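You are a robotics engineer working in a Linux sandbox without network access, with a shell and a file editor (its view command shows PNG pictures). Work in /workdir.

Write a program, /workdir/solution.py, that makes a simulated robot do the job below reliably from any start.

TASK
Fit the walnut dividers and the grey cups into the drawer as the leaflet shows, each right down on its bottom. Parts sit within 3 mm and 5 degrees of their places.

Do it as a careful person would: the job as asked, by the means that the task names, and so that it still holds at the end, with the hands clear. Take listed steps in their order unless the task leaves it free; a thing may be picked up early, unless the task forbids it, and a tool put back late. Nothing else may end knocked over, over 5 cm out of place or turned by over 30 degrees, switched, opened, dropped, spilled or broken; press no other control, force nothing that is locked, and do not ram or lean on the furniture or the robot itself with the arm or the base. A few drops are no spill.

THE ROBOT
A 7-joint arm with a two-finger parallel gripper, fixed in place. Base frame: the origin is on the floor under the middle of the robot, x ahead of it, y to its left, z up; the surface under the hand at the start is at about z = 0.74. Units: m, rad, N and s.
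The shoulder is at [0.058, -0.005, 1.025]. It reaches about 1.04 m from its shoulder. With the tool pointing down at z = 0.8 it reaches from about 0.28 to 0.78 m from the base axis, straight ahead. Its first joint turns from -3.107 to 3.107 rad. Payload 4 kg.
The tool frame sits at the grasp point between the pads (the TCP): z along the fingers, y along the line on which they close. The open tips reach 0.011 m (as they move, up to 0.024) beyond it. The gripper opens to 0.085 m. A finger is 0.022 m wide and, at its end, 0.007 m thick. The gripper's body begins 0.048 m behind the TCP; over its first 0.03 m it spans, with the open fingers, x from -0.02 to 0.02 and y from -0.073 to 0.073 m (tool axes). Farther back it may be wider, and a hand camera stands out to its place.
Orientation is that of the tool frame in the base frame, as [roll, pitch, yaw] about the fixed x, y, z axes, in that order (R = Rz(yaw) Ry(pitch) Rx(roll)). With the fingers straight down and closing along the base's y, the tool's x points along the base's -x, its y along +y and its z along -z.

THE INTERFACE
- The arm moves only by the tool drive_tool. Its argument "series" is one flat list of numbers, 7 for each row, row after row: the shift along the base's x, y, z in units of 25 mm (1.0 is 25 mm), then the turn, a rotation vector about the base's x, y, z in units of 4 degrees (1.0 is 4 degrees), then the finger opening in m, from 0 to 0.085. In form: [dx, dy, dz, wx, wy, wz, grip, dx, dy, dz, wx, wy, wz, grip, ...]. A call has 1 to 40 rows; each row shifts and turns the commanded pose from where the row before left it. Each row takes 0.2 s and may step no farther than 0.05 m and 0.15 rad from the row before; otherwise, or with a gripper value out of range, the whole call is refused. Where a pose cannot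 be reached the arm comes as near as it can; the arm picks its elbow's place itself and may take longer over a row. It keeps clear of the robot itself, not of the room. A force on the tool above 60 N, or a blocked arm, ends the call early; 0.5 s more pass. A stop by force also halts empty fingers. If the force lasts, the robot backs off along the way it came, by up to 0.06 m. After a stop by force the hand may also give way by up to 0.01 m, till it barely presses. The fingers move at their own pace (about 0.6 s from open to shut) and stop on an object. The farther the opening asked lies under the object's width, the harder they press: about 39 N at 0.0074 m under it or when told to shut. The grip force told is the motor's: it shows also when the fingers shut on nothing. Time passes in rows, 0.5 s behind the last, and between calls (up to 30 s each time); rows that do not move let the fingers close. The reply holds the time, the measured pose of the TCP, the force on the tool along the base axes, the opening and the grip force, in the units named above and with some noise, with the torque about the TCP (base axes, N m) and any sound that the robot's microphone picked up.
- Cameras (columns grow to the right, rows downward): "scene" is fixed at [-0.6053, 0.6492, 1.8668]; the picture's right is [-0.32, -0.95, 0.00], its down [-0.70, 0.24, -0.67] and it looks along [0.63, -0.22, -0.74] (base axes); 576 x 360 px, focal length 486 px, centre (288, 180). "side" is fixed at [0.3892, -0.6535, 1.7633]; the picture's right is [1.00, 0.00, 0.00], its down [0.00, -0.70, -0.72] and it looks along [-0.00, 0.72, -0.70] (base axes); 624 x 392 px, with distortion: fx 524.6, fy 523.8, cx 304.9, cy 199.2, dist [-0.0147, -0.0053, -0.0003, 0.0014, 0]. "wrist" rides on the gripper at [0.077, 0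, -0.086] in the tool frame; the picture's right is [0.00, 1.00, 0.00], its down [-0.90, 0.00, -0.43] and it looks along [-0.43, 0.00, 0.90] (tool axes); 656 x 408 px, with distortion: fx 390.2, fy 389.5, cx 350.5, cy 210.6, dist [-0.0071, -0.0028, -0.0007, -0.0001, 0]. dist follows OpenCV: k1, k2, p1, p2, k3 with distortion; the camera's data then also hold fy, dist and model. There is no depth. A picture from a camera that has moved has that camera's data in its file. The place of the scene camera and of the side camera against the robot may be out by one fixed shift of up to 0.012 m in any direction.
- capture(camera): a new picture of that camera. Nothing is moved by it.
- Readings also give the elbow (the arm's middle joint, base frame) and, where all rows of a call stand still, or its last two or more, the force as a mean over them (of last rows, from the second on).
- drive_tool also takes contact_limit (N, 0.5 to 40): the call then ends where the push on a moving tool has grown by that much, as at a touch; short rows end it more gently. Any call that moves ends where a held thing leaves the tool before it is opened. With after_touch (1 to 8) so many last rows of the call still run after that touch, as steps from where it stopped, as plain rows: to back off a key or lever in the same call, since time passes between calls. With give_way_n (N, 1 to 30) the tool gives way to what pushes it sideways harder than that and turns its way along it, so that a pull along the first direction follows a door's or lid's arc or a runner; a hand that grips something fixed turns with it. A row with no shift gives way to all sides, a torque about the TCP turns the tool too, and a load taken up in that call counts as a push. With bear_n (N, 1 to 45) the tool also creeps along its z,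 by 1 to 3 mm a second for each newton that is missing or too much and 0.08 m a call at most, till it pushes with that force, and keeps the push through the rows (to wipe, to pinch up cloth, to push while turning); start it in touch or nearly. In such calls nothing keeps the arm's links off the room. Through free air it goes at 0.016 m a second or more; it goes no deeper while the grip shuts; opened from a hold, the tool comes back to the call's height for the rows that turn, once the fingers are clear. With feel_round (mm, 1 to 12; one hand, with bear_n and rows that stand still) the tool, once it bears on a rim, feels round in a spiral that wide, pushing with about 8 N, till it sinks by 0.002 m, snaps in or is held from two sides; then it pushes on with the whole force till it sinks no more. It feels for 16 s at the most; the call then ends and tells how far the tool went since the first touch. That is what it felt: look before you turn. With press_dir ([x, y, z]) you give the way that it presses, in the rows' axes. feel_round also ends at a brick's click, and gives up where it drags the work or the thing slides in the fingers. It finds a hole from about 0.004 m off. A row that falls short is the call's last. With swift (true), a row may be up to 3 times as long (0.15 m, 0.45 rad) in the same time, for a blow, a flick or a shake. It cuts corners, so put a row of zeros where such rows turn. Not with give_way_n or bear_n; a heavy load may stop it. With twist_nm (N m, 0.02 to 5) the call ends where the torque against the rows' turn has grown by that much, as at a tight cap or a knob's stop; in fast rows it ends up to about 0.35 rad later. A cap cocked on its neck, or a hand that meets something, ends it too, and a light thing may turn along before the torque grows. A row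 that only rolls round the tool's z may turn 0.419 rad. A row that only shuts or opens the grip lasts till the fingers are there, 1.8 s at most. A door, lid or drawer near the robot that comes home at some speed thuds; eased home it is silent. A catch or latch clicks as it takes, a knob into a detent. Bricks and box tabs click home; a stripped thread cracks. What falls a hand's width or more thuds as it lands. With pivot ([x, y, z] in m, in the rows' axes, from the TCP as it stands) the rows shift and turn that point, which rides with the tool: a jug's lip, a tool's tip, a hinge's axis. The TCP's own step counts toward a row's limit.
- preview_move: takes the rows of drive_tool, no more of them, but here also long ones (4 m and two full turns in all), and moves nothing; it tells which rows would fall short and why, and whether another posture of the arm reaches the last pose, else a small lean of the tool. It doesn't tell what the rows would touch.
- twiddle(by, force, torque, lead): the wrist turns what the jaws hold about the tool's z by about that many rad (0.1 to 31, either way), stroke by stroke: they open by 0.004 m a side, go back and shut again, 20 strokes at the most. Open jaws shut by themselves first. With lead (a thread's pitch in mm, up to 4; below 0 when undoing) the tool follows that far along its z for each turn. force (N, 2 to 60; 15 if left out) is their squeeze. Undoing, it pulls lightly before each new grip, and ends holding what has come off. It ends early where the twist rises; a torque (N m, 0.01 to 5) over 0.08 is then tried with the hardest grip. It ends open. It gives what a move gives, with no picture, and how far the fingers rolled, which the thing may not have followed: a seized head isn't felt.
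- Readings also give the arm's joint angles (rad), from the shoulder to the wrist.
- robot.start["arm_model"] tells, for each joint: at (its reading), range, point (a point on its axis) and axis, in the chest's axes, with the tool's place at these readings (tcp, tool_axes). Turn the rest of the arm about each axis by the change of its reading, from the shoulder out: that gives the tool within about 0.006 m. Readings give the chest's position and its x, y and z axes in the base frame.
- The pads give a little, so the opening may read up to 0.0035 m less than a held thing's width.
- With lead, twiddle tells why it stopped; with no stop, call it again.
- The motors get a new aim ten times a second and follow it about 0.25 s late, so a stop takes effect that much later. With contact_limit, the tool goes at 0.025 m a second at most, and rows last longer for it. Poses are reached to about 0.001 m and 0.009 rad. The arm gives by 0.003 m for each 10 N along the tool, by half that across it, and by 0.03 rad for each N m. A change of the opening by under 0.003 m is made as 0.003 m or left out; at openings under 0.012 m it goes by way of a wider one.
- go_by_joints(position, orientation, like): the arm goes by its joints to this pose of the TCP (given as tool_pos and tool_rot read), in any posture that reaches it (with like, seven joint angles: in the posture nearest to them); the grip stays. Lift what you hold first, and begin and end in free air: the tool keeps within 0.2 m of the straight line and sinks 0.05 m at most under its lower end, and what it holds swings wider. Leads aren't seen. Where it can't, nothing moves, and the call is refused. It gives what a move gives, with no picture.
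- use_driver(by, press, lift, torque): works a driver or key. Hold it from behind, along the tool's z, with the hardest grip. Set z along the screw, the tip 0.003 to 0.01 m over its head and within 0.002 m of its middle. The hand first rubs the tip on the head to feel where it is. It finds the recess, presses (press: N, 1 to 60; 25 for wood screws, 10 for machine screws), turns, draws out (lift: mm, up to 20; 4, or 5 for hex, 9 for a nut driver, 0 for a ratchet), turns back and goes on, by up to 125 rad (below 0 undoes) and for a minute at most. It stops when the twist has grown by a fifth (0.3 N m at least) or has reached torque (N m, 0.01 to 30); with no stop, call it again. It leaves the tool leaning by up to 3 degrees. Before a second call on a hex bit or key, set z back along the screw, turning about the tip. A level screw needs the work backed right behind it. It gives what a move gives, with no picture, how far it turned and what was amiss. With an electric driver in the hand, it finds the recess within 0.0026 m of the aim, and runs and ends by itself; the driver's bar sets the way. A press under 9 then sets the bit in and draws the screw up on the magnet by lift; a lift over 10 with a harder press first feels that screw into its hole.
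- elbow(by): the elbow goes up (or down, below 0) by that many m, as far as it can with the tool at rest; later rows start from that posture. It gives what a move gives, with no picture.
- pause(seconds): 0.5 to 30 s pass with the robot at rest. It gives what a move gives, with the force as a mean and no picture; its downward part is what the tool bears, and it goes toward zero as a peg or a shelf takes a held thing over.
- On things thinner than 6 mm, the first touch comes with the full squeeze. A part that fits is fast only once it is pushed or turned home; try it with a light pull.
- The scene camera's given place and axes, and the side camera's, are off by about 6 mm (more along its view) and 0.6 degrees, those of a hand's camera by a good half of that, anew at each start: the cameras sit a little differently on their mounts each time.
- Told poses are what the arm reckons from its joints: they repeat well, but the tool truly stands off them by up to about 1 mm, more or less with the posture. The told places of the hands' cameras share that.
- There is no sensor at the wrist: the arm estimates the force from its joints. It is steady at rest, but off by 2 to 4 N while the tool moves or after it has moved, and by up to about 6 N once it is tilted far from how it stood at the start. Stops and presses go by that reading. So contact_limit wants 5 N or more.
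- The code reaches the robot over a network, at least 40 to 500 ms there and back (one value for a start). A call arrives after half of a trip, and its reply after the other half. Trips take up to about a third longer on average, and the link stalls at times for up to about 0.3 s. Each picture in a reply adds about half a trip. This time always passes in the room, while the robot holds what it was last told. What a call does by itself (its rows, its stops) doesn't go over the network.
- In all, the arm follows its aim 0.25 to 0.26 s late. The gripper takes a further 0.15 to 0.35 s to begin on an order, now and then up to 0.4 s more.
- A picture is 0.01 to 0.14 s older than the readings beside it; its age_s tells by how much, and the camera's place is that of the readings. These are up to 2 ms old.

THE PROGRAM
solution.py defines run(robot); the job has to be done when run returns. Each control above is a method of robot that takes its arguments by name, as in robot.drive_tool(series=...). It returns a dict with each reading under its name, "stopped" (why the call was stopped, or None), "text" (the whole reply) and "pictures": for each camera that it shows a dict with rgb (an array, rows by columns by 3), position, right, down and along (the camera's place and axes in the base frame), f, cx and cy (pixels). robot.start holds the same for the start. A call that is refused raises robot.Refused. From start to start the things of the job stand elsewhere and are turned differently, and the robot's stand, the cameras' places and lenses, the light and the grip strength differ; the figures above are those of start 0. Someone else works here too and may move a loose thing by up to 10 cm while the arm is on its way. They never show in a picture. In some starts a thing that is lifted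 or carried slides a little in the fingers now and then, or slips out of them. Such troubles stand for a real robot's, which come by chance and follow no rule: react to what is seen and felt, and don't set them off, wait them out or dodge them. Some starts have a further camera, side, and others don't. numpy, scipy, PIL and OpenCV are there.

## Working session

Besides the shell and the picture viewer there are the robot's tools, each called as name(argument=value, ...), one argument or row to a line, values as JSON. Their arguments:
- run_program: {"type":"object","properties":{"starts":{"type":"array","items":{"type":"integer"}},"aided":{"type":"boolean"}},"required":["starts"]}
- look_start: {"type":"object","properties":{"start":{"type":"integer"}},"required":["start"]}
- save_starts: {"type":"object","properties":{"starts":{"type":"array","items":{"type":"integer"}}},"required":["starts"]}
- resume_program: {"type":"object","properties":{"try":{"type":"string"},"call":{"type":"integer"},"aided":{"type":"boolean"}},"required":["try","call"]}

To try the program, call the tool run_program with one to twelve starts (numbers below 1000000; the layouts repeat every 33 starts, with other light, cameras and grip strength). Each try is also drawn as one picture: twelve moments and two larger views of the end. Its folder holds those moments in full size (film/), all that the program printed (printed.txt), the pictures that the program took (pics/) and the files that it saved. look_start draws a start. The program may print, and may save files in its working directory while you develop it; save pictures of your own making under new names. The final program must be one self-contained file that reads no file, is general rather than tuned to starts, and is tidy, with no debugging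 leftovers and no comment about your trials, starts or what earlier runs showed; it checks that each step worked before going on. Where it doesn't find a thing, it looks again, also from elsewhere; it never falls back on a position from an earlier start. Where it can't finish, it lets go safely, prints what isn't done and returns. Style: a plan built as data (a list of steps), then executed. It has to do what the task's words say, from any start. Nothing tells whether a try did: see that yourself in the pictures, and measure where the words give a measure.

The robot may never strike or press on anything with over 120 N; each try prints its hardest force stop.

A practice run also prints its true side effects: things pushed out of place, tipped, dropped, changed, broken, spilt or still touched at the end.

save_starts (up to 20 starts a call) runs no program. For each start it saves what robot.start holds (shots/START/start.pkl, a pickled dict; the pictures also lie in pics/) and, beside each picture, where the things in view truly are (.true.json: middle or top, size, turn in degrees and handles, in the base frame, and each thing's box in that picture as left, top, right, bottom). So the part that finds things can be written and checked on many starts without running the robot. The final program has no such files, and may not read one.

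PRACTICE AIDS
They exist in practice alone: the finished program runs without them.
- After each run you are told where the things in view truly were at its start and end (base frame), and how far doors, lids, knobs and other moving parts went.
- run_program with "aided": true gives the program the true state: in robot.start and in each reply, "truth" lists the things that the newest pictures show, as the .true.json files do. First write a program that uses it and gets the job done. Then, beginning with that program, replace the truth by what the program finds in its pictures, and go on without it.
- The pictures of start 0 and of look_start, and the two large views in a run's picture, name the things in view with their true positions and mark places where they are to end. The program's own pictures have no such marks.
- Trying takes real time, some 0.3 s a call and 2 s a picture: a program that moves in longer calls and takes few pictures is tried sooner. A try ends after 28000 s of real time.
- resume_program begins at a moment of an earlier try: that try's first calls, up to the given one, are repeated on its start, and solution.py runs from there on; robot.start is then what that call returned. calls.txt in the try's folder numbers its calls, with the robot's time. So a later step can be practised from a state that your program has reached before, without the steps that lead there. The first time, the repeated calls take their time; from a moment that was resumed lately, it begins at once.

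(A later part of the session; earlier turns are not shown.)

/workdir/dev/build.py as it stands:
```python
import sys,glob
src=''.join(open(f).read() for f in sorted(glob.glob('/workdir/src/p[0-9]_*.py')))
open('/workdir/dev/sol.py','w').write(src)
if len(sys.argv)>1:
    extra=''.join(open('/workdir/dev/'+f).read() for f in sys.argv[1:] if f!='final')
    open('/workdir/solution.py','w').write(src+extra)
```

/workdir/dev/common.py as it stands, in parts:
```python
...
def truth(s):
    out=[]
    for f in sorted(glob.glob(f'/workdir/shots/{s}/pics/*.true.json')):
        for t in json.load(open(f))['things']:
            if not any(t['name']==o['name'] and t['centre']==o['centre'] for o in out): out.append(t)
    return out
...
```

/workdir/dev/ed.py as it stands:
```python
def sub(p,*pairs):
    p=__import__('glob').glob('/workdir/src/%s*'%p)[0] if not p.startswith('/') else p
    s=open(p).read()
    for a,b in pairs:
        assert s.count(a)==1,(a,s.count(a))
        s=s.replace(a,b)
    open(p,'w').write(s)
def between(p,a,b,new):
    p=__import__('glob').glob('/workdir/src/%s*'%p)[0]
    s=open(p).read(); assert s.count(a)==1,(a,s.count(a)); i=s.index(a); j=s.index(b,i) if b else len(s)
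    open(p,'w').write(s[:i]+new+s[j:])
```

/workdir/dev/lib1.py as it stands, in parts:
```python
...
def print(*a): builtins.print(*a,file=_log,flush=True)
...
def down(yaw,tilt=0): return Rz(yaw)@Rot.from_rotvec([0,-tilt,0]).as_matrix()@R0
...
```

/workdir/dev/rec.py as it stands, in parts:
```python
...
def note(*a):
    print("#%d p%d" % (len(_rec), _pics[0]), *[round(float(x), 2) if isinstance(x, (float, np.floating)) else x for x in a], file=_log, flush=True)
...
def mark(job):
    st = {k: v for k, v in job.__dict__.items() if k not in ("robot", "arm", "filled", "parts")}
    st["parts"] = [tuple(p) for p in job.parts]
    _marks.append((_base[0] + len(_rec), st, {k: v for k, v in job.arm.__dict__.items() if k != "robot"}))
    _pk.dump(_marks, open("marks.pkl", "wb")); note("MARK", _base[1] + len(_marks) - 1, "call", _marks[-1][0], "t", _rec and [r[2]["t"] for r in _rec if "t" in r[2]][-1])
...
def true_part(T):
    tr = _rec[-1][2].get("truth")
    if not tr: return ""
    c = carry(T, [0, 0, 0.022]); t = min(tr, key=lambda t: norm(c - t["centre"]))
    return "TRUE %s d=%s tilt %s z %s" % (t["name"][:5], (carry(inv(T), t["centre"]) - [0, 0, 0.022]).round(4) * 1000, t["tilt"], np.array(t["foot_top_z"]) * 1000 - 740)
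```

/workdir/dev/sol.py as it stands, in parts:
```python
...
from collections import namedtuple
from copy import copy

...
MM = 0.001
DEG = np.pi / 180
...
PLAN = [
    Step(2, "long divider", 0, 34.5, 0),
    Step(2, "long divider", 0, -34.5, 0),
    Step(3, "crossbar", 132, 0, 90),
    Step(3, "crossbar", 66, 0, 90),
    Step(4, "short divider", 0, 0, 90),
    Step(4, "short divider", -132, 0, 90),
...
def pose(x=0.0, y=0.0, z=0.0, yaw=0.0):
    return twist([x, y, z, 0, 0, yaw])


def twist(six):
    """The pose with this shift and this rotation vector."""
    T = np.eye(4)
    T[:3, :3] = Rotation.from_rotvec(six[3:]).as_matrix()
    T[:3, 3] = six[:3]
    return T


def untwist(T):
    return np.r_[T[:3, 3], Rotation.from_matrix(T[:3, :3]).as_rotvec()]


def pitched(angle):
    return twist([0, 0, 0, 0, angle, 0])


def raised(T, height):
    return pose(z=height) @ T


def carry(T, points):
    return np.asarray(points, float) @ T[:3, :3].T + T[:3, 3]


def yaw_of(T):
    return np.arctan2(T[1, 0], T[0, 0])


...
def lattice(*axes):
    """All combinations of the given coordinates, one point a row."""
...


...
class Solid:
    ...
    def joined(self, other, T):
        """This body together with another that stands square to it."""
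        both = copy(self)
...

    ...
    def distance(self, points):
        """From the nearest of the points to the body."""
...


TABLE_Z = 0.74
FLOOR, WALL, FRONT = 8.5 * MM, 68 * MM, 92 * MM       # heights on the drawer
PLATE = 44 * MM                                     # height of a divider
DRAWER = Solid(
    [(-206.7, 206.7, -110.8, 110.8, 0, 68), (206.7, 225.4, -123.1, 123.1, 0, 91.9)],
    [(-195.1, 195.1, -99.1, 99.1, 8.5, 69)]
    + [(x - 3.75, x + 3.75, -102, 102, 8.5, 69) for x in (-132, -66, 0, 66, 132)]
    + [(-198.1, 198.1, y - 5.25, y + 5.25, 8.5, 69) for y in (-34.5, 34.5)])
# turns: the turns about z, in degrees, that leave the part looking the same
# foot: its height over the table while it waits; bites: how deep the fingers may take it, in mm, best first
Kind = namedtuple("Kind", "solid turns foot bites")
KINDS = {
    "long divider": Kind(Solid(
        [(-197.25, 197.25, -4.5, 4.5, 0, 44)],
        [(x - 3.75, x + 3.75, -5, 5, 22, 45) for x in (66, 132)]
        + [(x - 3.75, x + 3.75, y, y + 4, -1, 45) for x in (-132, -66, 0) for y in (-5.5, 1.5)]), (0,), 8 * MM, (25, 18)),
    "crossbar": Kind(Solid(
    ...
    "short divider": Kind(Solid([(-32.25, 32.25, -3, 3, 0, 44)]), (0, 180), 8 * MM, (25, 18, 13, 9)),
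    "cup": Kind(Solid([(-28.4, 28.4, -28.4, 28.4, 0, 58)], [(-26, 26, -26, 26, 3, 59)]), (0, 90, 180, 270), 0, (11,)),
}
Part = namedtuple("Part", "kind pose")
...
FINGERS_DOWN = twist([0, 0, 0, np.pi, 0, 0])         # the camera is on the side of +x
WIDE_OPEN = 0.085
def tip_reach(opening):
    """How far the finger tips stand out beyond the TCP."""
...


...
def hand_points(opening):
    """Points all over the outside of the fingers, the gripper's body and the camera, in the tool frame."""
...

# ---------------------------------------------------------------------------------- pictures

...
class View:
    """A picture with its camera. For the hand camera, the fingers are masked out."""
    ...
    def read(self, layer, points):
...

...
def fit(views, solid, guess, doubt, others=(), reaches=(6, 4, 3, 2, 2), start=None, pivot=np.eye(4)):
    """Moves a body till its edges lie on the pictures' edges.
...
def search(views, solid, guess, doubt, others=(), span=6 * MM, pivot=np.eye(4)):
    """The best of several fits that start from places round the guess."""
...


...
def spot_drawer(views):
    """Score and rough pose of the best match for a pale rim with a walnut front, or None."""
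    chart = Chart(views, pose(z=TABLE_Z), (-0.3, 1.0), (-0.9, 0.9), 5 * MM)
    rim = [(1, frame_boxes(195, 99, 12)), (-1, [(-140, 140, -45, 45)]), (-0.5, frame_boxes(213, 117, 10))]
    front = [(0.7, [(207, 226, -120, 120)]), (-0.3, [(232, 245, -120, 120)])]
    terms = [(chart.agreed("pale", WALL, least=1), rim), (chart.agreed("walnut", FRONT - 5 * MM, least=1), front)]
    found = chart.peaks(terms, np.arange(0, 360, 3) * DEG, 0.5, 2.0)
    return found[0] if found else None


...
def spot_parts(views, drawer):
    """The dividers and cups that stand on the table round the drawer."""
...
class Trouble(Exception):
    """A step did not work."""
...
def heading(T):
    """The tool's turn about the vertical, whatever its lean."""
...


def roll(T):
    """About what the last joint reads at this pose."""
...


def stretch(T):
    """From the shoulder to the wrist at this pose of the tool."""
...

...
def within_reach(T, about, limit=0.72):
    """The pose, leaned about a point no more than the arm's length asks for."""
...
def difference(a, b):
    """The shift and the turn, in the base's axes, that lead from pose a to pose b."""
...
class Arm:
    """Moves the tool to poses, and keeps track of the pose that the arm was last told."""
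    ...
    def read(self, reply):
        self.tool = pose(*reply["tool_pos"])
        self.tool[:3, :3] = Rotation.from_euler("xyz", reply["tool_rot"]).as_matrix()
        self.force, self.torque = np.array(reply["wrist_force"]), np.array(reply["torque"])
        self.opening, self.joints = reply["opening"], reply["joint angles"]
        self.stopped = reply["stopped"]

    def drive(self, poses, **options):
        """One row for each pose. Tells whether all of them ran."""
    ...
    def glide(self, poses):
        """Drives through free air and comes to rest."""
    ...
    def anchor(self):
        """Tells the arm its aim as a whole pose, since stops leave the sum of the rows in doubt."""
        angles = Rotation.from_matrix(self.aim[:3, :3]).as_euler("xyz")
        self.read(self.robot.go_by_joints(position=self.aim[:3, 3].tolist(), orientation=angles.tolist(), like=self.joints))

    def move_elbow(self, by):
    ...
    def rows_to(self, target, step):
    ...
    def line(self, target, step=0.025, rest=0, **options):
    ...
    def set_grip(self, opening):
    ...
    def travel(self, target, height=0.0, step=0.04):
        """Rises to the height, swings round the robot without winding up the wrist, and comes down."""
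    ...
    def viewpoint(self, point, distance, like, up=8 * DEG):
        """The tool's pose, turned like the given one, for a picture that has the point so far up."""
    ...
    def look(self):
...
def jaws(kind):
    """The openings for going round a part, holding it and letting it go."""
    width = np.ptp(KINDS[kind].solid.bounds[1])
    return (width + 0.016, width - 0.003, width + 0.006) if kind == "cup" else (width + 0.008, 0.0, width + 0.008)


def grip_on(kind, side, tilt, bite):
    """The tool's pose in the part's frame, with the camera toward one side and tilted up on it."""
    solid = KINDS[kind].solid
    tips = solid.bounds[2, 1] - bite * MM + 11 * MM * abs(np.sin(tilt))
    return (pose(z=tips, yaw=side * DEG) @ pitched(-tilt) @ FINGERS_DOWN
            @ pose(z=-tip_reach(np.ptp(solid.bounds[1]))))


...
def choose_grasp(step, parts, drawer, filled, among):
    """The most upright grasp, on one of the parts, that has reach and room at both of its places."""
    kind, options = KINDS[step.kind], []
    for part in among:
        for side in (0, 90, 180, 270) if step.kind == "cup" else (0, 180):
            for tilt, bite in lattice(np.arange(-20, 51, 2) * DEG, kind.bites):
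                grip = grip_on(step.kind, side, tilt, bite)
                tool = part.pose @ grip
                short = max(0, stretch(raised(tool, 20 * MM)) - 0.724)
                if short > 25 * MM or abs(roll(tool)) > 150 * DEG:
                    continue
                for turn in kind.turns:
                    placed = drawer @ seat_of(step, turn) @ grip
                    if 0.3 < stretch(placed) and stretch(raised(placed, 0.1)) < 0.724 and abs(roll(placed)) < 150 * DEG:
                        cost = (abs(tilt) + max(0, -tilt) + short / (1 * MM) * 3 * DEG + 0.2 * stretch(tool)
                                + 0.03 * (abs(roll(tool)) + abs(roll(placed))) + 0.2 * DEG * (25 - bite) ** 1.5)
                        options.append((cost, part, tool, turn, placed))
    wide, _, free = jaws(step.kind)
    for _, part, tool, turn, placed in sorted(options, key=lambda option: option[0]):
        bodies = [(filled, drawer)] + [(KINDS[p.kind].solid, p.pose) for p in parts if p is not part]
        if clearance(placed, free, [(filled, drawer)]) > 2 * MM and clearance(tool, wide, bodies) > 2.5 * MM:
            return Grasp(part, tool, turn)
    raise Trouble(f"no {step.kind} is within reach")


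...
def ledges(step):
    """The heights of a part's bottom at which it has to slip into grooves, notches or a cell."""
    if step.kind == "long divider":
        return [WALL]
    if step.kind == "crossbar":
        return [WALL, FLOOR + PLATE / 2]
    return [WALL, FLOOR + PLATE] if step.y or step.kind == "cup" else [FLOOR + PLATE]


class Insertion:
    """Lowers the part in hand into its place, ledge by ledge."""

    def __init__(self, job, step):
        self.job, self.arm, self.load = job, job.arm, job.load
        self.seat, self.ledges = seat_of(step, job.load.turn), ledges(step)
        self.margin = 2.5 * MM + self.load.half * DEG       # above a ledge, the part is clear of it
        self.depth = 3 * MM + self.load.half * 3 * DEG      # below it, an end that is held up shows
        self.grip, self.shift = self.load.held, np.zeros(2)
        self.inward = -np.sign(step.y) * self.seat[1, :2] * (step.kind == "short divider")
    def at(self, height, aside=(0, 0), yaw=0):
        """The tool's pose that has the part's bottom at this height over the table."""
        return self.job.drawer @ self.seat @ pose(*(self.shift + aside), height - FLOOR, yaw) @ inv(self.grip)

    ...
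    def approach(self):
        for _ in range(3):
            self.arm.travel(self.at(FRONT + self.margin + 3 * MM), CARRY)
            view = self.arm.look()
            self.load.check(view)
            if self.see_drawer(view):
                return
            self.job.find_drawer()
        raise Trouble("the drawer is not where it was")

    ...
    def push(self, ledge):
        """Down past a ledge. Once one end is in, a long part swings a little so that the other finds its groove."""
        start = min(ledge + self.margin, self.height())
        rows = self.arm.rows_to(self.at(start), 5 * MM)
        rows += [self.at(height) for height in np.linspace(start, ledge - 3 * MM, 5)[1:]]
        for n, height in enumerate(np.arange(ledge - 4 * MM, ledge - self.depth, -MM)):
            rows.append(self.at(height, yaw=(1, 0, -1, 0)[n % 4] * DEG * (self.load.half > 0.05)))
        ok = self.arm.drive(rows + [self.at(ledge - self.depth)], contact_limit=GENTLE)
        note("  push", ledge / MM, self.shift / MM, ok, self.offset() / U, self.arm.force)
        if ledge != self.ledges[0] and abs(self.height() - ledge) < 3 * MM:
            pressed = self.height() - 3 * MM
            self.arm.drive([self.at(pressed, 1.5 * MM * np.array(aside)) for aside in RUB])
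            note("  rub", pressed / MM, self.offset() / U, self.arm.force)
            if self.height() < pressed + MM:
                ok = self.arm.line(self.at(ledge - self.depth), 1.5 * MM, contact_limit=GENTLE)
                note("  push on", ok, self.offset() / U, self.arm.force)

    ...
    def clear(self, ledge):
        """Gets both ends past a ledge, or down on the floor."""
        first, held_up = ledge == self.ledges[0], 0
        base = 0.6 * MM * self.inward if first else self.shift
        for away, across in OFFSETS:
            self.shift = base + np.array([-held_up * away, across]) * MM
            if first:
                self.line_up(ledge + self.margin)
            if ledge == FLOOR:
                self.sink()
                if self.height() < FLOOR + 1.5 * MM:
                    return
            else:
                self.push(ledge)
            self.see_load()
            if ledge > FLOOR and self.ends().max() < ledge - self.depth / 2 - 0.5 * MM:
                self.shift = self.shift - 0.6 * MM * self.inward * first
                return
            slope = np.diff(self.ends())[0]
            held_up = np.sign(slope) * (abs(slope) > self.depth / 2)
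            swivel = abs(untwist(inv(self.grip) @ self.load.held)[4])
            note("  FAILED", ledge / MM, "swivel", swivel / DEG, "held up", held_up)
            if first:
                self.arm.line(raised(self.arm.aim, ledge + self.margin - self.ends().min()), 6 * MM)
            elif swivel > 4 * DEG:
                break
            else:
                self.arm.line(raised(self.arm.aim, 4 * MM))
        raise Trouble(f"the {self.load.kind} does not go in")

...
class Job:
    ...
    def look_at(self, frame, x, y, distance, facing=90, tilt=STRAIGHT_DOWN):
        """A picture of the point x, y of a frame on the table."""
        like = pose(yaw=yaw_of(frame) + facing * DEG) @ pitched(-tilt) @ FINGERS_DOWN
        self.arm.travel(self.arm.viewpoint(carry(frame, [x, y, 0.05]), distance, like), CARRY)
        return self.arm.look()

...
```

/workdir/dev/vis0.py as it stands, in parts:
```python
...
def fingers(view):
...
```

```bash
cd /workdir; cp -r src src_024; cat > src/p4_job.py <<'E'


# -------------------------------------------------------------------------- choosing a grasp

# grip: the tool's pose in the part's frame; goal: the part's next pose; spare: how far over the goal it is let go
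Grasp = namedtuple("Grasp", "cost part grip goal spare", defaults=[0.0])


def seat_of(step, turn=0):
    return pose(step.x * MM, step.y * MM, FLOOR, (step.turn + turn) * DEG)


def width_of(kind, grip):
    return abs(grip[:3, 1]) @ np.ptp(KINDS[kind].solid.bounds, axis=1)


def jaws(kind, grip):
    """The openings for going round a part, holding it and letting it go."""
    width = width_of(kind, grip)
    if width < 0.02:
        return width + 8 * MM, 0.0, width + 8 * MM
    return width + 14 * MM, width - (3 if kind == "cup" else 8) * MM, width + 6 * MM


def grip_on(kind, side, tilt, bite):
    """The tool's pose in the part's frame, with the camera toward one side and tilted up on it."""
    tips = KINDS[kind].solid.bounds[2, 1] - bite * MM + 11 * MM * abs(np.sin(tilt))
    at_tips = pose(z=tips, yaw=side * DEG) @ pitched(-tilt) @ FINGERS_DOWN
    return at_tips @ pose(z=-tip_reach(width_of(kind, at_tips)))


def seating_grasps(step, part, drawer):
    """Grasps by the faces that take a standing part to its place. The fingers cannot follow a cup into its cell."""
    kind = KINDS[step.kind]
    for own in (0, 90) if step.kind == "cup" else (0,):
        turned = part._replace(pose=part.pose @ pose(yaw=own * DEG))
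        for side, tilt, bite in lattice((0, 180), np.arange(-20, 51, 2) * DEG, kind.bites):
            grip = grip_on(step.kind, side, tilt, bite)
            cost = abs(tilt) + max(0, -tilt) + 0.2 * DEG * (25 - bite) ** 1.5
            spare = (bite - 12) * MM if step.kind == "cup" else 0.0
            for turn in kind.turns:
                yield Grasp(cost, turned, grip, drawer @ seat_of(step, turn), spare)


def standing_grasps(part, slots):
    """Grasps by the ends that take a short divider to an empty slot."""
    for side, tilt in lattice((90, 270), np.arange(-20, 51, 10) * DEG):
        grip = grip_on(part.kind, side, tilt, 22)
        for slot in slots:
            for turn in (0, np.pi):
                yield Grasp(abs(tilt) + norm(slot[:3, 3] - part.pose[:3, 3]), part, grip, slot @ pose(yaw=turn))


def clearance(tool, opening, bodies):
    points = carry(tool, hand_points(opening))
    return min([solid.distance(carry(inv(T), points)) for solid, T in bodies
                if solid.distance(carry(inv(T), tool[None, :3, 3])) < 0.15], default=1.0)


def choose_grasp(grasps, bodies):
    """The easiest of the grasps that have reach and room at both ends of the way, or None."""
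    options = []
    for grasp in grasps:
        taking, leaving = grasp.part.pose @ grasp.grip, raised(grasp.goal @ grasp.grip, grasp.spare)
        short = max(0, stretch(raised(taking, 20 * MM)) - 0.724)
        if short < 25 * MM and 0.3 < stretch(leaving) and stretch(raised(leaving, 0.1)) < 0.724:
            rolls = abs(roll(taking)), abs(roll(leaving))
            if max(rolls) < 150 * DEG:
                cost = grasp.cost + short / MM * 3 * DEG + 0.2 * stretch(taking) + 0.03 * sum(rolls)
                options.append((cost, grasp, taking, leaving))
    for _, grasp, taking, leaving in sorted(options, key=lambda option: option[0]):
        wide, _, free = jaws(grasp.part.kind, grasp.grip)
        others = apart_from(bodies, grasp.part)
        if clearance(leaving, free, others) > 1.5 * MM and clearance(taking, wide, others) > 2.5 * MM:
            return grasp
    return None


def apart_from(bodies, part):
    return [(solid, T) for solid, T in bodies
            if solid is not KINDS[part.kind].solid or norm(T[:3, 3] - part.pose[:3, 3]) > 10 * MM]


# ------------------------------------------------------------------------ a part in the hand

class Load:
    """A part in the fingers. It may slide down in them, and it swivels easily about their tips."""

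    SLIDES = (0.3, 1.5, 8, 0.1, 0.3, 0.4), [pose(z=-depth * MM) for depth in (0, 4, 8, 12, 16)]
    SWIVELS = (0.3, 1, 0.3, 0.1, 8, 0.4), [pitched(angle * DEG) for angle in (0, -4, 4, -8, 8)]

    def __init__(self, grasp, held, home):
        self.grasp, self.home, self.kind = grasp, home, grasp.part.kind
        self.solid = KINDS[self.kind].solid
        self.half = self.solid.bounds[0, 1]
        self.held = self.seen = held        # in the tool frame: as reckoned, and as the last picture had it
        self.slid = 0.0

    def moved(self, T, change):
        pivot = pose(*carry(inv(self.seen), (0, 0, 0.02)))
        return T @ pivot @ change @ inv(pivot)

    def compare(self, view, motions, others=()):
        """Which of these motions since the last picture fits this one best: its match, and its shift and turn."""
        (doubt, starts), guess = motions, view.tool @ self.seen
        pivot = pose(*carry(inv(self.seen), (0, 0, 0.02)))
        fits = [fit([view], self.solid, guess, doubt, others, (7, 5, 3, 2, 2), self.moved(guess, start), pivot)
                for start in starts]
        found = max(fits, key=lambda f: f.match + 0.05 * (f is fits[0]))
        return found.match, untwist(inv(guess @ pivot) @ found.pose @ pivot)

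    def slide(self, depth):
        self.slid += depth
        self.held = self.held @ pose(z=-depth)

    def check(self, view):
        """Takes in a slide since the grasp. Tells how far beside the middle of the fingers the part appears."""
        match, change = self.compare(view, self.SLIDES)
        note("   hand", match, change / U)
        if match < 0.75 * KINDS[self.kind].match or change[2] > 4 * MM:
            raise Trouble(f"the {self.kind} does not sit in the fingers as it was taken")
        self.held = self.moved(self.held, pose(yaw=change[5]))
        if change[2] < -3 * MM:
            self.slide(-change[2] - 0.7 * MM)
        self.seen = self.moved(self.seen, twist(change))
        aside = self.seen[1, 3] - self.held[1, 3]
        self.seen = pose(y=-aside) @ self.seen
        return aside

    def follow(self, view, others):
        """Takes in a slide or a swivel since the last picture."""
        (match, swivel), (rival, slide) = (self.compare(view, m, others) for m in (self.SWIVELS, self.SLIDES))
        note("   follow", match, swivel[4] / DEG, rival, slide[2] / MM)
        if slide[2] < -2 * MM and rival > match - 0.03 and (rival > match + 0.05 or abs(swivel[4]) > 1.5 * DEG):
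            self.slide(-slide[2])
            self.seen = self.moved(self.seen, twist(slide))
            if rival < match + 0.05:
                raise Trouble(f"the {self.kind} has moved in the fingers")
        else:
            self.held = self.moved(self.held, pitched(swivel[4]))
            self.seen = self.moved(self.seen, twist(swivel))


CARRY = 0.91                # a height of the TCP at which a held part clears the drawer
GENTLE = 7                  # N
# Where to try next if a part does not go in: mm away from the end that was held up, and mm across.
OFFSETS = [(0, 0), (0.7, 0), (0.3, 0.8), (0.3, -0.8), (1.5, 0), (0.7, 1.5), (0.7, -1.5)]
RUB = [(0, 0), (1, 0), (1, 1), (0, 1), (-1, 1), (-1, 0), (-1, -1), (0, -1), (1, -1), (0, 0),
       (-1, 1), (-1, -1), (0, 0), (1, 1), (0, 0)]


def ledges(step):
    """The heights of a part's bottom at which it has to slip into grooves, notches or a cell."""
    if step.kind == "long divider":
        return [WALL]
    if step.kind == "crossbar":
        return [WALL, FLOOR + PLATE / 2]
    return [WALL, FLOOR + PLATE] if step.y or step.kind == "cup" else [FLOOR + PLATE]


class Insertion:
    """Lowers the part in hand into its place, ledge by ledge."""

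    def __init__(self, job, step):
        self.job, self.arm, self.load = job, job.arm, job.load
        self.seat, self.ledges = inv(job.drawer) @ job.load.grasp.goal, ledges(step)
        self.margin = 4 * MM + self.load.half * DEG         # above a ledge, the part is clear of it
        self.depth = 3 * MM + self.load.half * 3 * DEG      # below it, an end that is held up shows
        self.inward = -np.sign(step.y) * self.seat[1, :2] * (step.kind == "short divider")
        self.shift = np.zeros(2)
        self.steer_by_load()

    def steer_by_load(self):
        self.unslid = self.load.held @ pose(z=self.load.slid)

    def at(self, height, aside=(0, 0), yaw=0):
        """The tool's pose that has the part's bottom at this height over the table."""
        part = pose(*(self.shift + aside), height - FLOOR + self.load.slid, yaw)
        return self.job.drawer @ self.seat @ part @ inv(self.unslid)

    def offset(self):
        return untwist(inv(self.job.drawer @ self.seat) @ self.arm.tool @ self.load.held)

    def ends(self):
        bottom = [(-self.load.half, 0, 0), (self.load.half, 0, 0)]
        return carry(inv(self.job.drawer) @ self.arm.tool @ self.load.held, bottom)[:, 2]

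    def height(self):
        return self.ends().mean()

    def see_drawer(self, view):
        found = fit([view], self.job.filled, self.job.drawer, (2, 2, 0.5, 0.05, 0.05, 0.3),
                    [(self.load.solid, view.tool @ self.load.seen)], pivot=pose(*self.seat[:2, 3], WALL))
        note("   drawer", found.match, untwist(inv(self.job.drawer @ self.seat) @ found.pose @ self.seat) / U, "ends", self.ends() / MM, true_part(self.arm.tool @ self.load.held))
        if found.match > 0.55:
            self.job.drawer = found.pose
        return found.match > 0.55

    def approach(self):
        for _ in range(3):
            self.arm.travel(self.at(FRONT + self.margin + 2 * MM), CARRY)
            view = self.arm.look()
            self.arm.mount = pose(y=-self.load.check(view)) @ self.arm.mount
            view.camera = view.tool @ self.arm.mount
            if self.see_drawer(view):
                return
            self.job.find_drawer()
        raise Trouble("the drawer is not where it was")

    def line_up(self, height):
        """Over the place. The wrist ignores small turns, so it is brought to its heading by larger ones."""
        self.steer_by_load()
        self.arm.glide(self.arm.rows_to(self.at(height), 0.015))
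        self.arm.anchor()
        for kick in (1.2, -1.5, 1.8, -2.1, 2.4, -2.7):
            note("   settle", self.offset() / U)
            if abs(self.offset()[5]) * self.load.half < 0.4 * MM:
                break
            self.arm.glide([self.at(height, yaw=kick * DEG), self.at(height)])

    def push(self, ledge, below):
        """Down past a ledge. Once one end is in, a long part swings a little so that the other finds its groove."""
        start = min(ledge + self.margin, self.height())
        rows = self.arm.rows_to(self.at(start), 5 * MM)
        rows += [self.at(height) for height in np.arange(start, below - 3 * MM, -1.5 * MM)[1:]]
        for n, height in enumerate(np.arange(below - 4 * MM, below - self.depth, -MM)):
            rows.append(self.at(height, yaw=(1, 0, -1, 0)[n % 4] * DEG * (self.load.half > 0.05)))
        free = self.arm.drive(rows + [self.at(below - self.depth)], contact_limit=GENTLE)
        note("  push", ledge / MM, self.shift / MM, free, self.offset() / U, self.arm.force)
        if not free and ledge != self.ledges[0]:
            pressed = self.height() - 3 * MM
            self.arm.drive([self.at(pressed, 1.5 * MM * np.array(aside)) for aside in RUB])
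            note("  rub", pressed / MM, self.offset() / U, self.arm.force)
            if self.height() < pressed + MM:
                free = self.arm.line(self.at(below - self.depth), 1.5 * MM, contact_limit=GENTLE)
                note("  push on", free, self.offset() / U, self.arm.force)

    def clear(self, ledge):
        """Gets both ends past a ledge. A picture may make too much of a slide, so a slid part goes deeper."""
        first, held_up = ledge == self.ledges[0], 0
        base = 0.6 * MM * self.inward if first else self.shift
        for away, across in OFFSETS:
            self.shift = base + np.array([-held_up * away, across]) * MM
            if first:
                self.line_up(ledge + self.margin)
            below = ledge - min(self.load.slid, 4 * MM)
            self.push(ledge, below)
            view = self.arm.look()
            self.load.follow(view, [(self.job.filled, self.job.drawer)])
            self.see_drawer(view)
            if self.ends().max() < below - self.depth / 2 - 0.5 * MM:
                self.shift = self.shift - 0.6 * MM * self.inward * first
                return
            slope = np.diff(self.ends())[0]
            held_up = np.sign(slope) * (abs(slope) > self.depth / 2)
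            swivel = abs(untwist(inv(self.unslid) @ self.load.held)[4])
            note("  FAILED", ledge / MM, "swivel", swivel / DEG, "held up", held_up)
            if first:
                self.arm.line(raised(self.arm.aim, ledge + self.margin - self.ends().min()), 6 * MM)
            elif swivel > 4 * DEG:
                break
            else:
                self.arm.line(raised(self.arm.aim, 4 * MM))
        raise Trouble(f"the {self.load.kind} does not go in")

    def sink(self):
        """Down till the part meets the floor, or as far as the fingers may go."""
        lowest = FLOOR - self.load.slid + (self.load.grasp.spare or -3 * MM)
        rows = self.arm.rows_to(self.at(min(FLOOR + 16 * MM, self.height())), 4 * MM)
        rows += [self.at(height) for height in np.arange(lowest, min(FLOOR + 16 * MM, self.height()), 1.5 * MM)[::-1]]
        free = self.arm.drive(rows, contact_limit=GENTLE)
        note("  sink", self.shift / MM, free, self.offset() / U, self.arm.force)

    def run(self):
        self.approach()
        for ledge in self.ledges:
            self.clear(ledge)
        self.sink()


# ----------------------------------------------------------------------------------- the job

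STRAIGHT_DOWN = 17 * DEG    # the tool's tilt at which the camera looks straight down
SURVEY = [(-0.28, -0.06), (-0.45, -0.06), (-0.45, 0.18), (-0.3, 0.18), (-0.08, 0.18), (0.16, 0.18),
          (0.38, 0.18), (0.42, -0.06), (0.26, -0.06)]


class Job:
    def __init__(self, robot):
        self.robot, self.arm = robot, Arm(robot)
        self.drawer, self.filled, self.parts, self.slots, self.load = None, DRAWER, [], [], None
        self.surveys = 0

    def bodies(self):
        return [(self.filled, self.drawer)] + [(KINDS[p.kind].solid, p.pose) for p in self.parts]

    def look_at(self, frame, x, y, distance, facing=90, tilt=STRAIGHT_DOWN):
        """A picture of the point x, y of a frame on the table."""
        like = pose(yaw=yaw_of(frame) + facing * DEG) @ pitched(-tilt) @ FINGERS_DOWN
        self.arm.travel(self.arm.viewpoint(carry(frame, [x, y, 0.05]), distance, like), CARRY)
        return self.arm.look()

    def places_to_look(self):
        """Where the drawer was last, where the scene camera has it, and then all round the robot's front."""
        if self.drawer is not None:
            yield self.drawer
        spotted = spot_drawer([View(self.robot.capture(camera="scene")["pictures"]["scene"])])
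        if spotted is not None:
            yield spotted
        for side in np.array([30, 0, 60, -30]) * DEG:
            yield pose(z=TABLE_Z, yaw=side) @ pose(0.5, yaw=-np.pi / 2)

    def find_drawer(self):
        for rough in self.places_to_look():
            for _ in range(2):
                view = self.look_at(rough, 0, 0, 0.42)
                rough = spot_drawer([view])
                if rough is None:
                    break
                found = fit([view], self.filled, rough, (10, 10, 5, 0.5, 0.5, 3), reaches=(10, 8, 6, 4, 3, 2))
                note("drawer", found.match, untwist(found.pose) / MM)
                if found.match > 0.55:
                    self.drawer = pose(*found.pose[:2, 3], TABLE_Z, yaw_of(found.pose))
                    return view, found
        raise Trouble("the drawer is nowhere to be seen")

    def calibrate(self):
        """Finds the drawer, and learns from it how the camera sits on the hand."""
        for _ in range(3):
            views, fits = map(list, zip(self.find_drawer()))
            for x, y, facing in [(0.1, 0, 90), (0.1, 0, 180), (-0.1, 0, 90), (-0.1, 0, 0)]:
                views.append(self.look_at(self.drawer, x, y, 0.24, facing, 0))
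                fits.append(search(views[-1:], DRAWER, fits[0].pose, (8, 8, 5, 0.5, 0.5, 1), span=8 * MM))
                if abs(self.arm.joints[2]) > 0.4:
                    self.arm.move_elbow(0.2)
            if min(found.match for found in fits) > 0.55:
                correction, self.drawer = calibrate(views, fits)
                self.arm.mount = self.arm.mount @ correction
                note("calib", [(round(float(f.match), 2), f.count) for f in fits], untwist(correction) / U, untwist(self.drawer) / MM)
                return
        raise Trouble("the drawer cannot be made out")

    def survey(self):
        """Looks for the loose parts, each time from other places."""
        shift = 0.06 * np.array([np.sin(2.4 * self.surveys), np.cos(2.4 * self.surveys)]) * (self.surveys > 0)
        self.surveys += 1
        self.parts = spot_parts([self.look_at(self.drawer, *(point + shift), 0.40) for point in SURVEY], self.drawer)
        self.slots = [slot for slot in self.slots if all(norm(slot[:2, 3] - p.pose[:2, 3]) > 0.02 for p in self.parts)]
        note("survey", len(self.parts), [(p.kind[:2], *(carry(inv(self.drawer), p.pose[:3, 3])[:2] / MM).round().astype(int).tolist()) for p in self.parts])

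    def pick(self, grasp):
        """Looks at the part from close by, takes it and lifts it clear."""
        arm, part, kind = self.arm, grasp.part, KINDS[grasp.part.kind]
        tool, half = part.pose @ grasp.grip, kind.solid.bounds[0, 1]
        end = carry(part.pose, [half * grasp.grip[0, 0], 0, kind.solid.bounds[2, 1]])
        arm.grip = WIDE_OPEN
        arm.travel(arm.viewpoint(end, 0.14 + 0.7 * half, tool, 11 * DEG), CARRY)
        found = search([arm.look()], kind.solid, part.pose, (5, 5, 0.3, 0.1, 0.1, 4), apart_from(self.bodies(), part), 4 * MM)
        note("PICK", part.kind, "tilt", np.degrees(np.arccos(-tool[2, 2])), "roll", roll(tool) / DEG, "seen", found.match, found.count, untwist(inv(part.pose) @ found.pose) / U, true_part(found.pose))
        if found.match < kind.match:
            raise Trouble(f"the {part.kind} is not where it was")

        tool = found.pose @ grasp.grip
        tips = carry(tool, [0, 0, 0.02])
        over = lambda height: within_reach(raised(tool, height), tips + [0, 0, height], 0.73)
        arm.grip, tight, _ = jaws(part.kind, grasp.grip)
        arm.travel(over(36 * MM))
        if not arm.line(over(0), 5 * MM, contact_limit=10):
            raise Trouble(f"the fingers met something beside the {part.kind}")
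        arm.set_grip(tight)
        if arm.squeeze < 10 and tight:
            arm.set_grip(tight - 3.5 * MM)
        note("shut", arm.opening / MM, difference(tool, arm.tool) / U, arm.force, arm.squeeze)
        if abs(arm.opening - width_of(part.kind, grasp.grip)) > 3.5 * MM:
            raise Trouble(f"the fingers did not close on the {part.kind}")

        # The fingers square the part and bring it to their middle; the rest of their error stays.
        held = inv(grasp.grip @ twist(untwist(inv(tool) @ arm.tool) * (1, 0, 1, 0, 1, 0)))
        home = arm.tool @ held
        self.load = Load(grasp, held, pose(*home[:3, 3], yaw_of(home)))
        self.parts = [p for p in self.parts if norm(p.pose[:3, 3] - part.pose[:3, 3]) > MM]
        if not arm.drive([over(height * MM) for height in (2, 5, 10, 16, 24, 36, 50, 60)]):
            raise Trouble(f"the {part.kind} did not come up: {arm.stopped}")

    def holds(self):
        return self.load is not None and self.arm.opening > width_of(self.load.kind, self.load.grasp.grip) - 4 * MM

    def let_go(self):
        """Opens the fingers a little and draws them up."""
        self.arm.set_grip(min(self.arm.opening + 7 * MM, WIDE_OPEN))
        self.load = None
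        self.arm.line(raised(self.arm.aim, 0.06))

    def put_down(self, goal):
        """Stands the part in hand in a slot, or a cup on the table."""
        arm, load = self.arm, self.load
        arm.line(raised(arm.aim, max(0, CARRY - arm.aim[2, 3])), 6 * MM)
        over = lambda height, across=0: within_reach(
            goal @ pose(0, across * MM, height) @ inv(load.held), carry(goal, [0, 0, height + 0.02]), 0.73)
        arm.travel(over(45 * MM), CARRY)
        _, change = load.compare(arm.look(), load.SLIDES)
        load.slide(-change[2] * (change[2] < -3 * MM))
        arm.anchor()
        for across in (0, 1, -1, 2, -2, 3, -3):
            arm.glide(arm.rows_to(over(24 * MM, across), 0.01))
            arm.line(over(-7 * MM, across), 2 * MM, contact_limit=GENTLE)
            height = (inv(goal) @ arm.tool @ load.held)[2, 3]
            note("put down", across, height / MM, load.slid / MM, arm.force)
            if height < 7 * MM or load.kind == "cup":
                break
        self.parts.append(Part(load.kind, goal))
        self.slots = [slot for slot in self.slots if norm(slot[:3, 3] - goal[:3, 3]) > 10 * MM]
        self.let_go()

    def take(self, step):
        """Picks a part for the step. One that has no room for the hand is first stood in another slot."""
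        for _ in range(2):
            among = [part for part in self.parts if part.kind == step.kind]
            grasp = choose_grasp((g for p in among for g in seating_grasps(step, p, self.drawer)), self.bodies())
            if grasp:
                return self.pick(grasp)
            if step.kind == "short divider":
                grasp = choose_grasp((g for p in among for g in standing_grasps(p, self.slots)), self.bodies())
            if not grasp:
                break
            self.pick(grasp)
            self.put_down(grasp.goal)
        raise Trouble(f"no {step.kind} is within reach" if among else f"no {step.kind} is to be seen")

    def press_home(self, step):
        """Presses on a part in its place. The height of the touch tells whether it is right down."""
        arm = self.arm
        arm.grip = 0.047 if step.kind == "cup" else 0.0
        top = carry(self.drawer @ seat_of(step), [0, 0, KINDS[step.kind].solid.bounds[2, 1]])
        touch = pose(*top, heading(arm.aim)) @ FINGERS_DOWN @ pose(z=-tip_reach(arm.grip))
        clear = raised(touch, max(0.035, arm.aim[2, 3] - touch[2, 3]))
        arm.travel(clear)
        for force in (GENTLE, 20):
            rows = arm.rows_to(raised(touch, 4 * MM), 4 * MM) + [raised(touch, h * MM) for h in range(3, -6, -1)]
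            arm.drive(rows, contact_limit=force)
            height = arm.tool[2, 3] - touch[2, 3]
            note("  PRESS", height / MM, arm.force, true_part(self.drawer @ seat_of(step)))
            arm.line(clear, 0.015)
            if abs(height) < 2.5 * MM:
                return
        raise Trouble(f"the {step.kind} is not right down in its place")

    def recover(self):
        """Puts back what is still in hand; otherwise looks where everything is now."""
        if self.holds():
            return self.put_down(self.load.home)
        self.let_go()
        self.arm.grip = WIDE_OPEN
        self.find_drawer()
        self.survey()

    def fit_part(self, step):
        for attempt in range(8):
            try:
                if attempt:
                    self.recover()
                self.take(step)
                Insertion(self, step).run()
                if step.kind in ("crossbar", "short divider"):
                    self.slots.append(self.load.home)
                self.let_go()
                self.press_home(step)
            except (Trouble, self.robot.Refused) as trouble:
                note("TROUBLE", str(trouble)[:100])
                continue
            self.filled = self.filled.joined(KINDS[step.kind].solid, seat_of(step))
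            return
        raise Trouble("gave up")


U = np.repeat([MM, DEG], 3)


def run(robot):
    job = Job(robot)
    job.calibrate()
    job.survey()
    for step in PLAN:
        mark(job)
        job.fit_part(step)
    job.arm.grip = WIDE_OPEN
    job.look_at(job.drawer, 0, 0, 0.36)
E
cd dev; python3 - <<'E'
from ed import *
sub('p1',('''# foot: its height over the table while it waits; bites: how deep the fingers may take it, in mm, best first
Kind = namedtuple("Kind", "solid turns foot bites")''','''# foot: its height over the table while it waits; bites: how deep the fingers may take it, in mm
# match: the share of its edges that a picture has to show
Kind = namedtuple("Kind", "solid turns foot bites match", defaults=[0.62])'''),
('(0, 90, 180, 270), 0, (11,)),','(0, 90, 180, 270), 0, (24, 18, 13), 0.42),'))
sub('p2',('''Score and rough pose of the best match for a pale rim with a walnut front, or None.''','''The rough pose of the best match for a pale rim with a walnut front, or None.'''),
('return found[0] if found else None','return found[0][1] if found else None'))
sub('p3',('''        self.force, self.torque = np.array(reply["wrist_force"]), np.array(reply["torque"])
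''','''        self.force, self.squeeze = np.array(reply["wrist_force"]), reply["grasp_force"]
'''),
('''        self.read(self.robot.go_by_joints(position=self.aim[:3, 3].tolist(), orientation=angles.tolist(), like=self.joints))
''','''        with suppress(self.robot.Refused):
            self.read(self.robot.go_by_joints(position=self.aim[:3, 3].tolist(), orientation=angles.tolist(),
                                              like=self.joints))
'''))
sub('p1',('from copy import copy','from contextlib import suppress\nfrom copy import copy'))
sub('/workdir/dev/rec.py',('''    c = carry(T, [0, 0, 0.022]); t = min(tr, key=lambda t: norm(c - t["centre"]))''','''    c = carry(T, [0, 0, 0.022]); t = min(tr, key=lambda t: norm(c - t["centre"]) + ("block" in t["name"] or "drawer" in t["name"]))'''))
E
cat > t7.py <<'E'
from common import *
import sol,time,sys
from sol import *
NAME={'long divider':'long divider','notched crossbar':'crossbar','short divider':'short divider','square cup':'cup'}
def layout(s):
    tr=truth(s); d=[t for t in tr if 'grooved' in t['name']]
    D=pose(*d[0]['centre'][:2],.74,d[0]['yaw']*DEG)@pose(-.0095) if d else spot_drawer([View(load(s)['pictures']['scene'])])
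    return D,[Part(NAME[t['name']],pose(*t['centre'][:2],t['foot_top_z'][0],(t['yaw']+(90 if t['size'][0]<.01 else 0))*DEG)) for t in tr if t['name'] in NAME]
if __name__=='__main__':
  for s in list(map(int,sys.argv[1:])) or list(range(33))+[56,89]:
    D,parts=layout(s); filled=DRAWER; out=[]; t0=time.time(); n=len(parts); slots=[]
    for st in PLAN:
        among=[p for p in parts if p.kind==st.kind]; bodies=[(filled,D)]+[(KINDS[p.kind].solid,p.pose) for p in parts]
        if not among: out.append('--'); continue
        g=choose_grasp((g for p in among for g in seating_grasps(st,p,D)),bodies); tag=''
        if not g and st.kind=='short divider': g=choose_grasp((g for p in among for g in standing_grasps(p,slots)),bodies); tag='END'
        if g:
            parts=[p for p in parts if norm(p.pose[:3,3]-g.part.pose[:3,3])>MM]; tool=g.part.pose@g.grip
            if st.kind[:2] in('cr','sh'): slots.append(g.part.pose)
            b=KINDS[st.kind].solid.bounds[2,1]/MM-(carry(g.grip,[0,0,tip_reach(width_of(st.kind,g.grip))])[2]/MM-11*abs(tool[2,0])); dist=DRAWER.distance(carry(inv(D)@g.part.pose,[[0,0,.04]]))/MM
            out.append(tag+('b%d(%d):'%(round(b),dist) if b<23.5 else '')+'%d%s'%(round(np.degrees(np.arcsin(tool[2,0]))),'*' if stretch(raised(tool,.02))>.724 else ''))
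        else: out.append('XX%d'%(DRAWER.distance(carry(inv(D)@among[0].pose,[[0,0,.04]]))/MM))
        filled=filled.joined(KINDS[st.kind].solid,seat_of(st))
    print(s,n,' '.join(out),'%.1f'%(time.time()-t0))
E
python3 build.py rec.py; python3 t7.py | grep -v '^[0-9]* 13 0 0 0 0 0 0 0 0 0 0 0 [0-9]* [0-9]* [0-9.]*$'
```

```text
1 13 0 0 0 0 0 0 0 0 2 6 0 0 16 2.8
2 13 0 0 0 0 0 0 0 4 12 24 0 0 0 3.0
5 13 0 0 0 0 0 0 0 0 0 b13(44):0 0 0 4 3.3
6 13 0 0 0 0 0 0 0 0 0 0 0 0 10* 3.1
7 13 0 0 0 0 0 0 b18(52):0 8 10 12 0 0 0 3.1
8 13 0 0 0 0 0 0 0 0 0 4 0 0 0 3.3
9 13 0 0 0 0 0 0 -2 0 0 0 0 0 0 3.4
16 13 0 0 0 0 0 0 0 0 0 b13(43):0 2 22 32 2.8
19 13 0 12* 0 0 0 0 0 0 0 0 0 4 28 2.9
21 13 0 0 0 0 0 0 0 0 0 b18(49):0 0 0 40 3.1
22 13 0 0 0 0 0 0 0 0 0 b18(48):0 0 16 18 3.0
23 13 0 0 0 0 0 0 0 0 10 ENDb22(21):-20 0 4 20 3.6
27 13 0 0 0 0 0 0 0 0 0 b13(45):0 0 0 0 3.3
28 13 0 0 0 0 0 0 0 0 0* 2 0 0 20 2.7
29 13 0 0 0 0 0 0 0 0 0 0 4 18 36 2.8
30 13 0 0 0 0 0 0 0 0 0 ENDb22(40):0 0 0 14 3.3
31 13 0 0 0 0 0 0 -2 0 0 b18(44):8 0 0 0 3.3
32 13 0 14* 0 0 0 0 0 0 0 0 0 14 28 2.7
56 13 0 0 0 0 0 0 0 0 b13(44):0 b13(47):0 0 4 20 3.0
89 13 0 0 0 0 0 0 0 0 b13(44):0 b13(47):0 0 4 20 3.0
```

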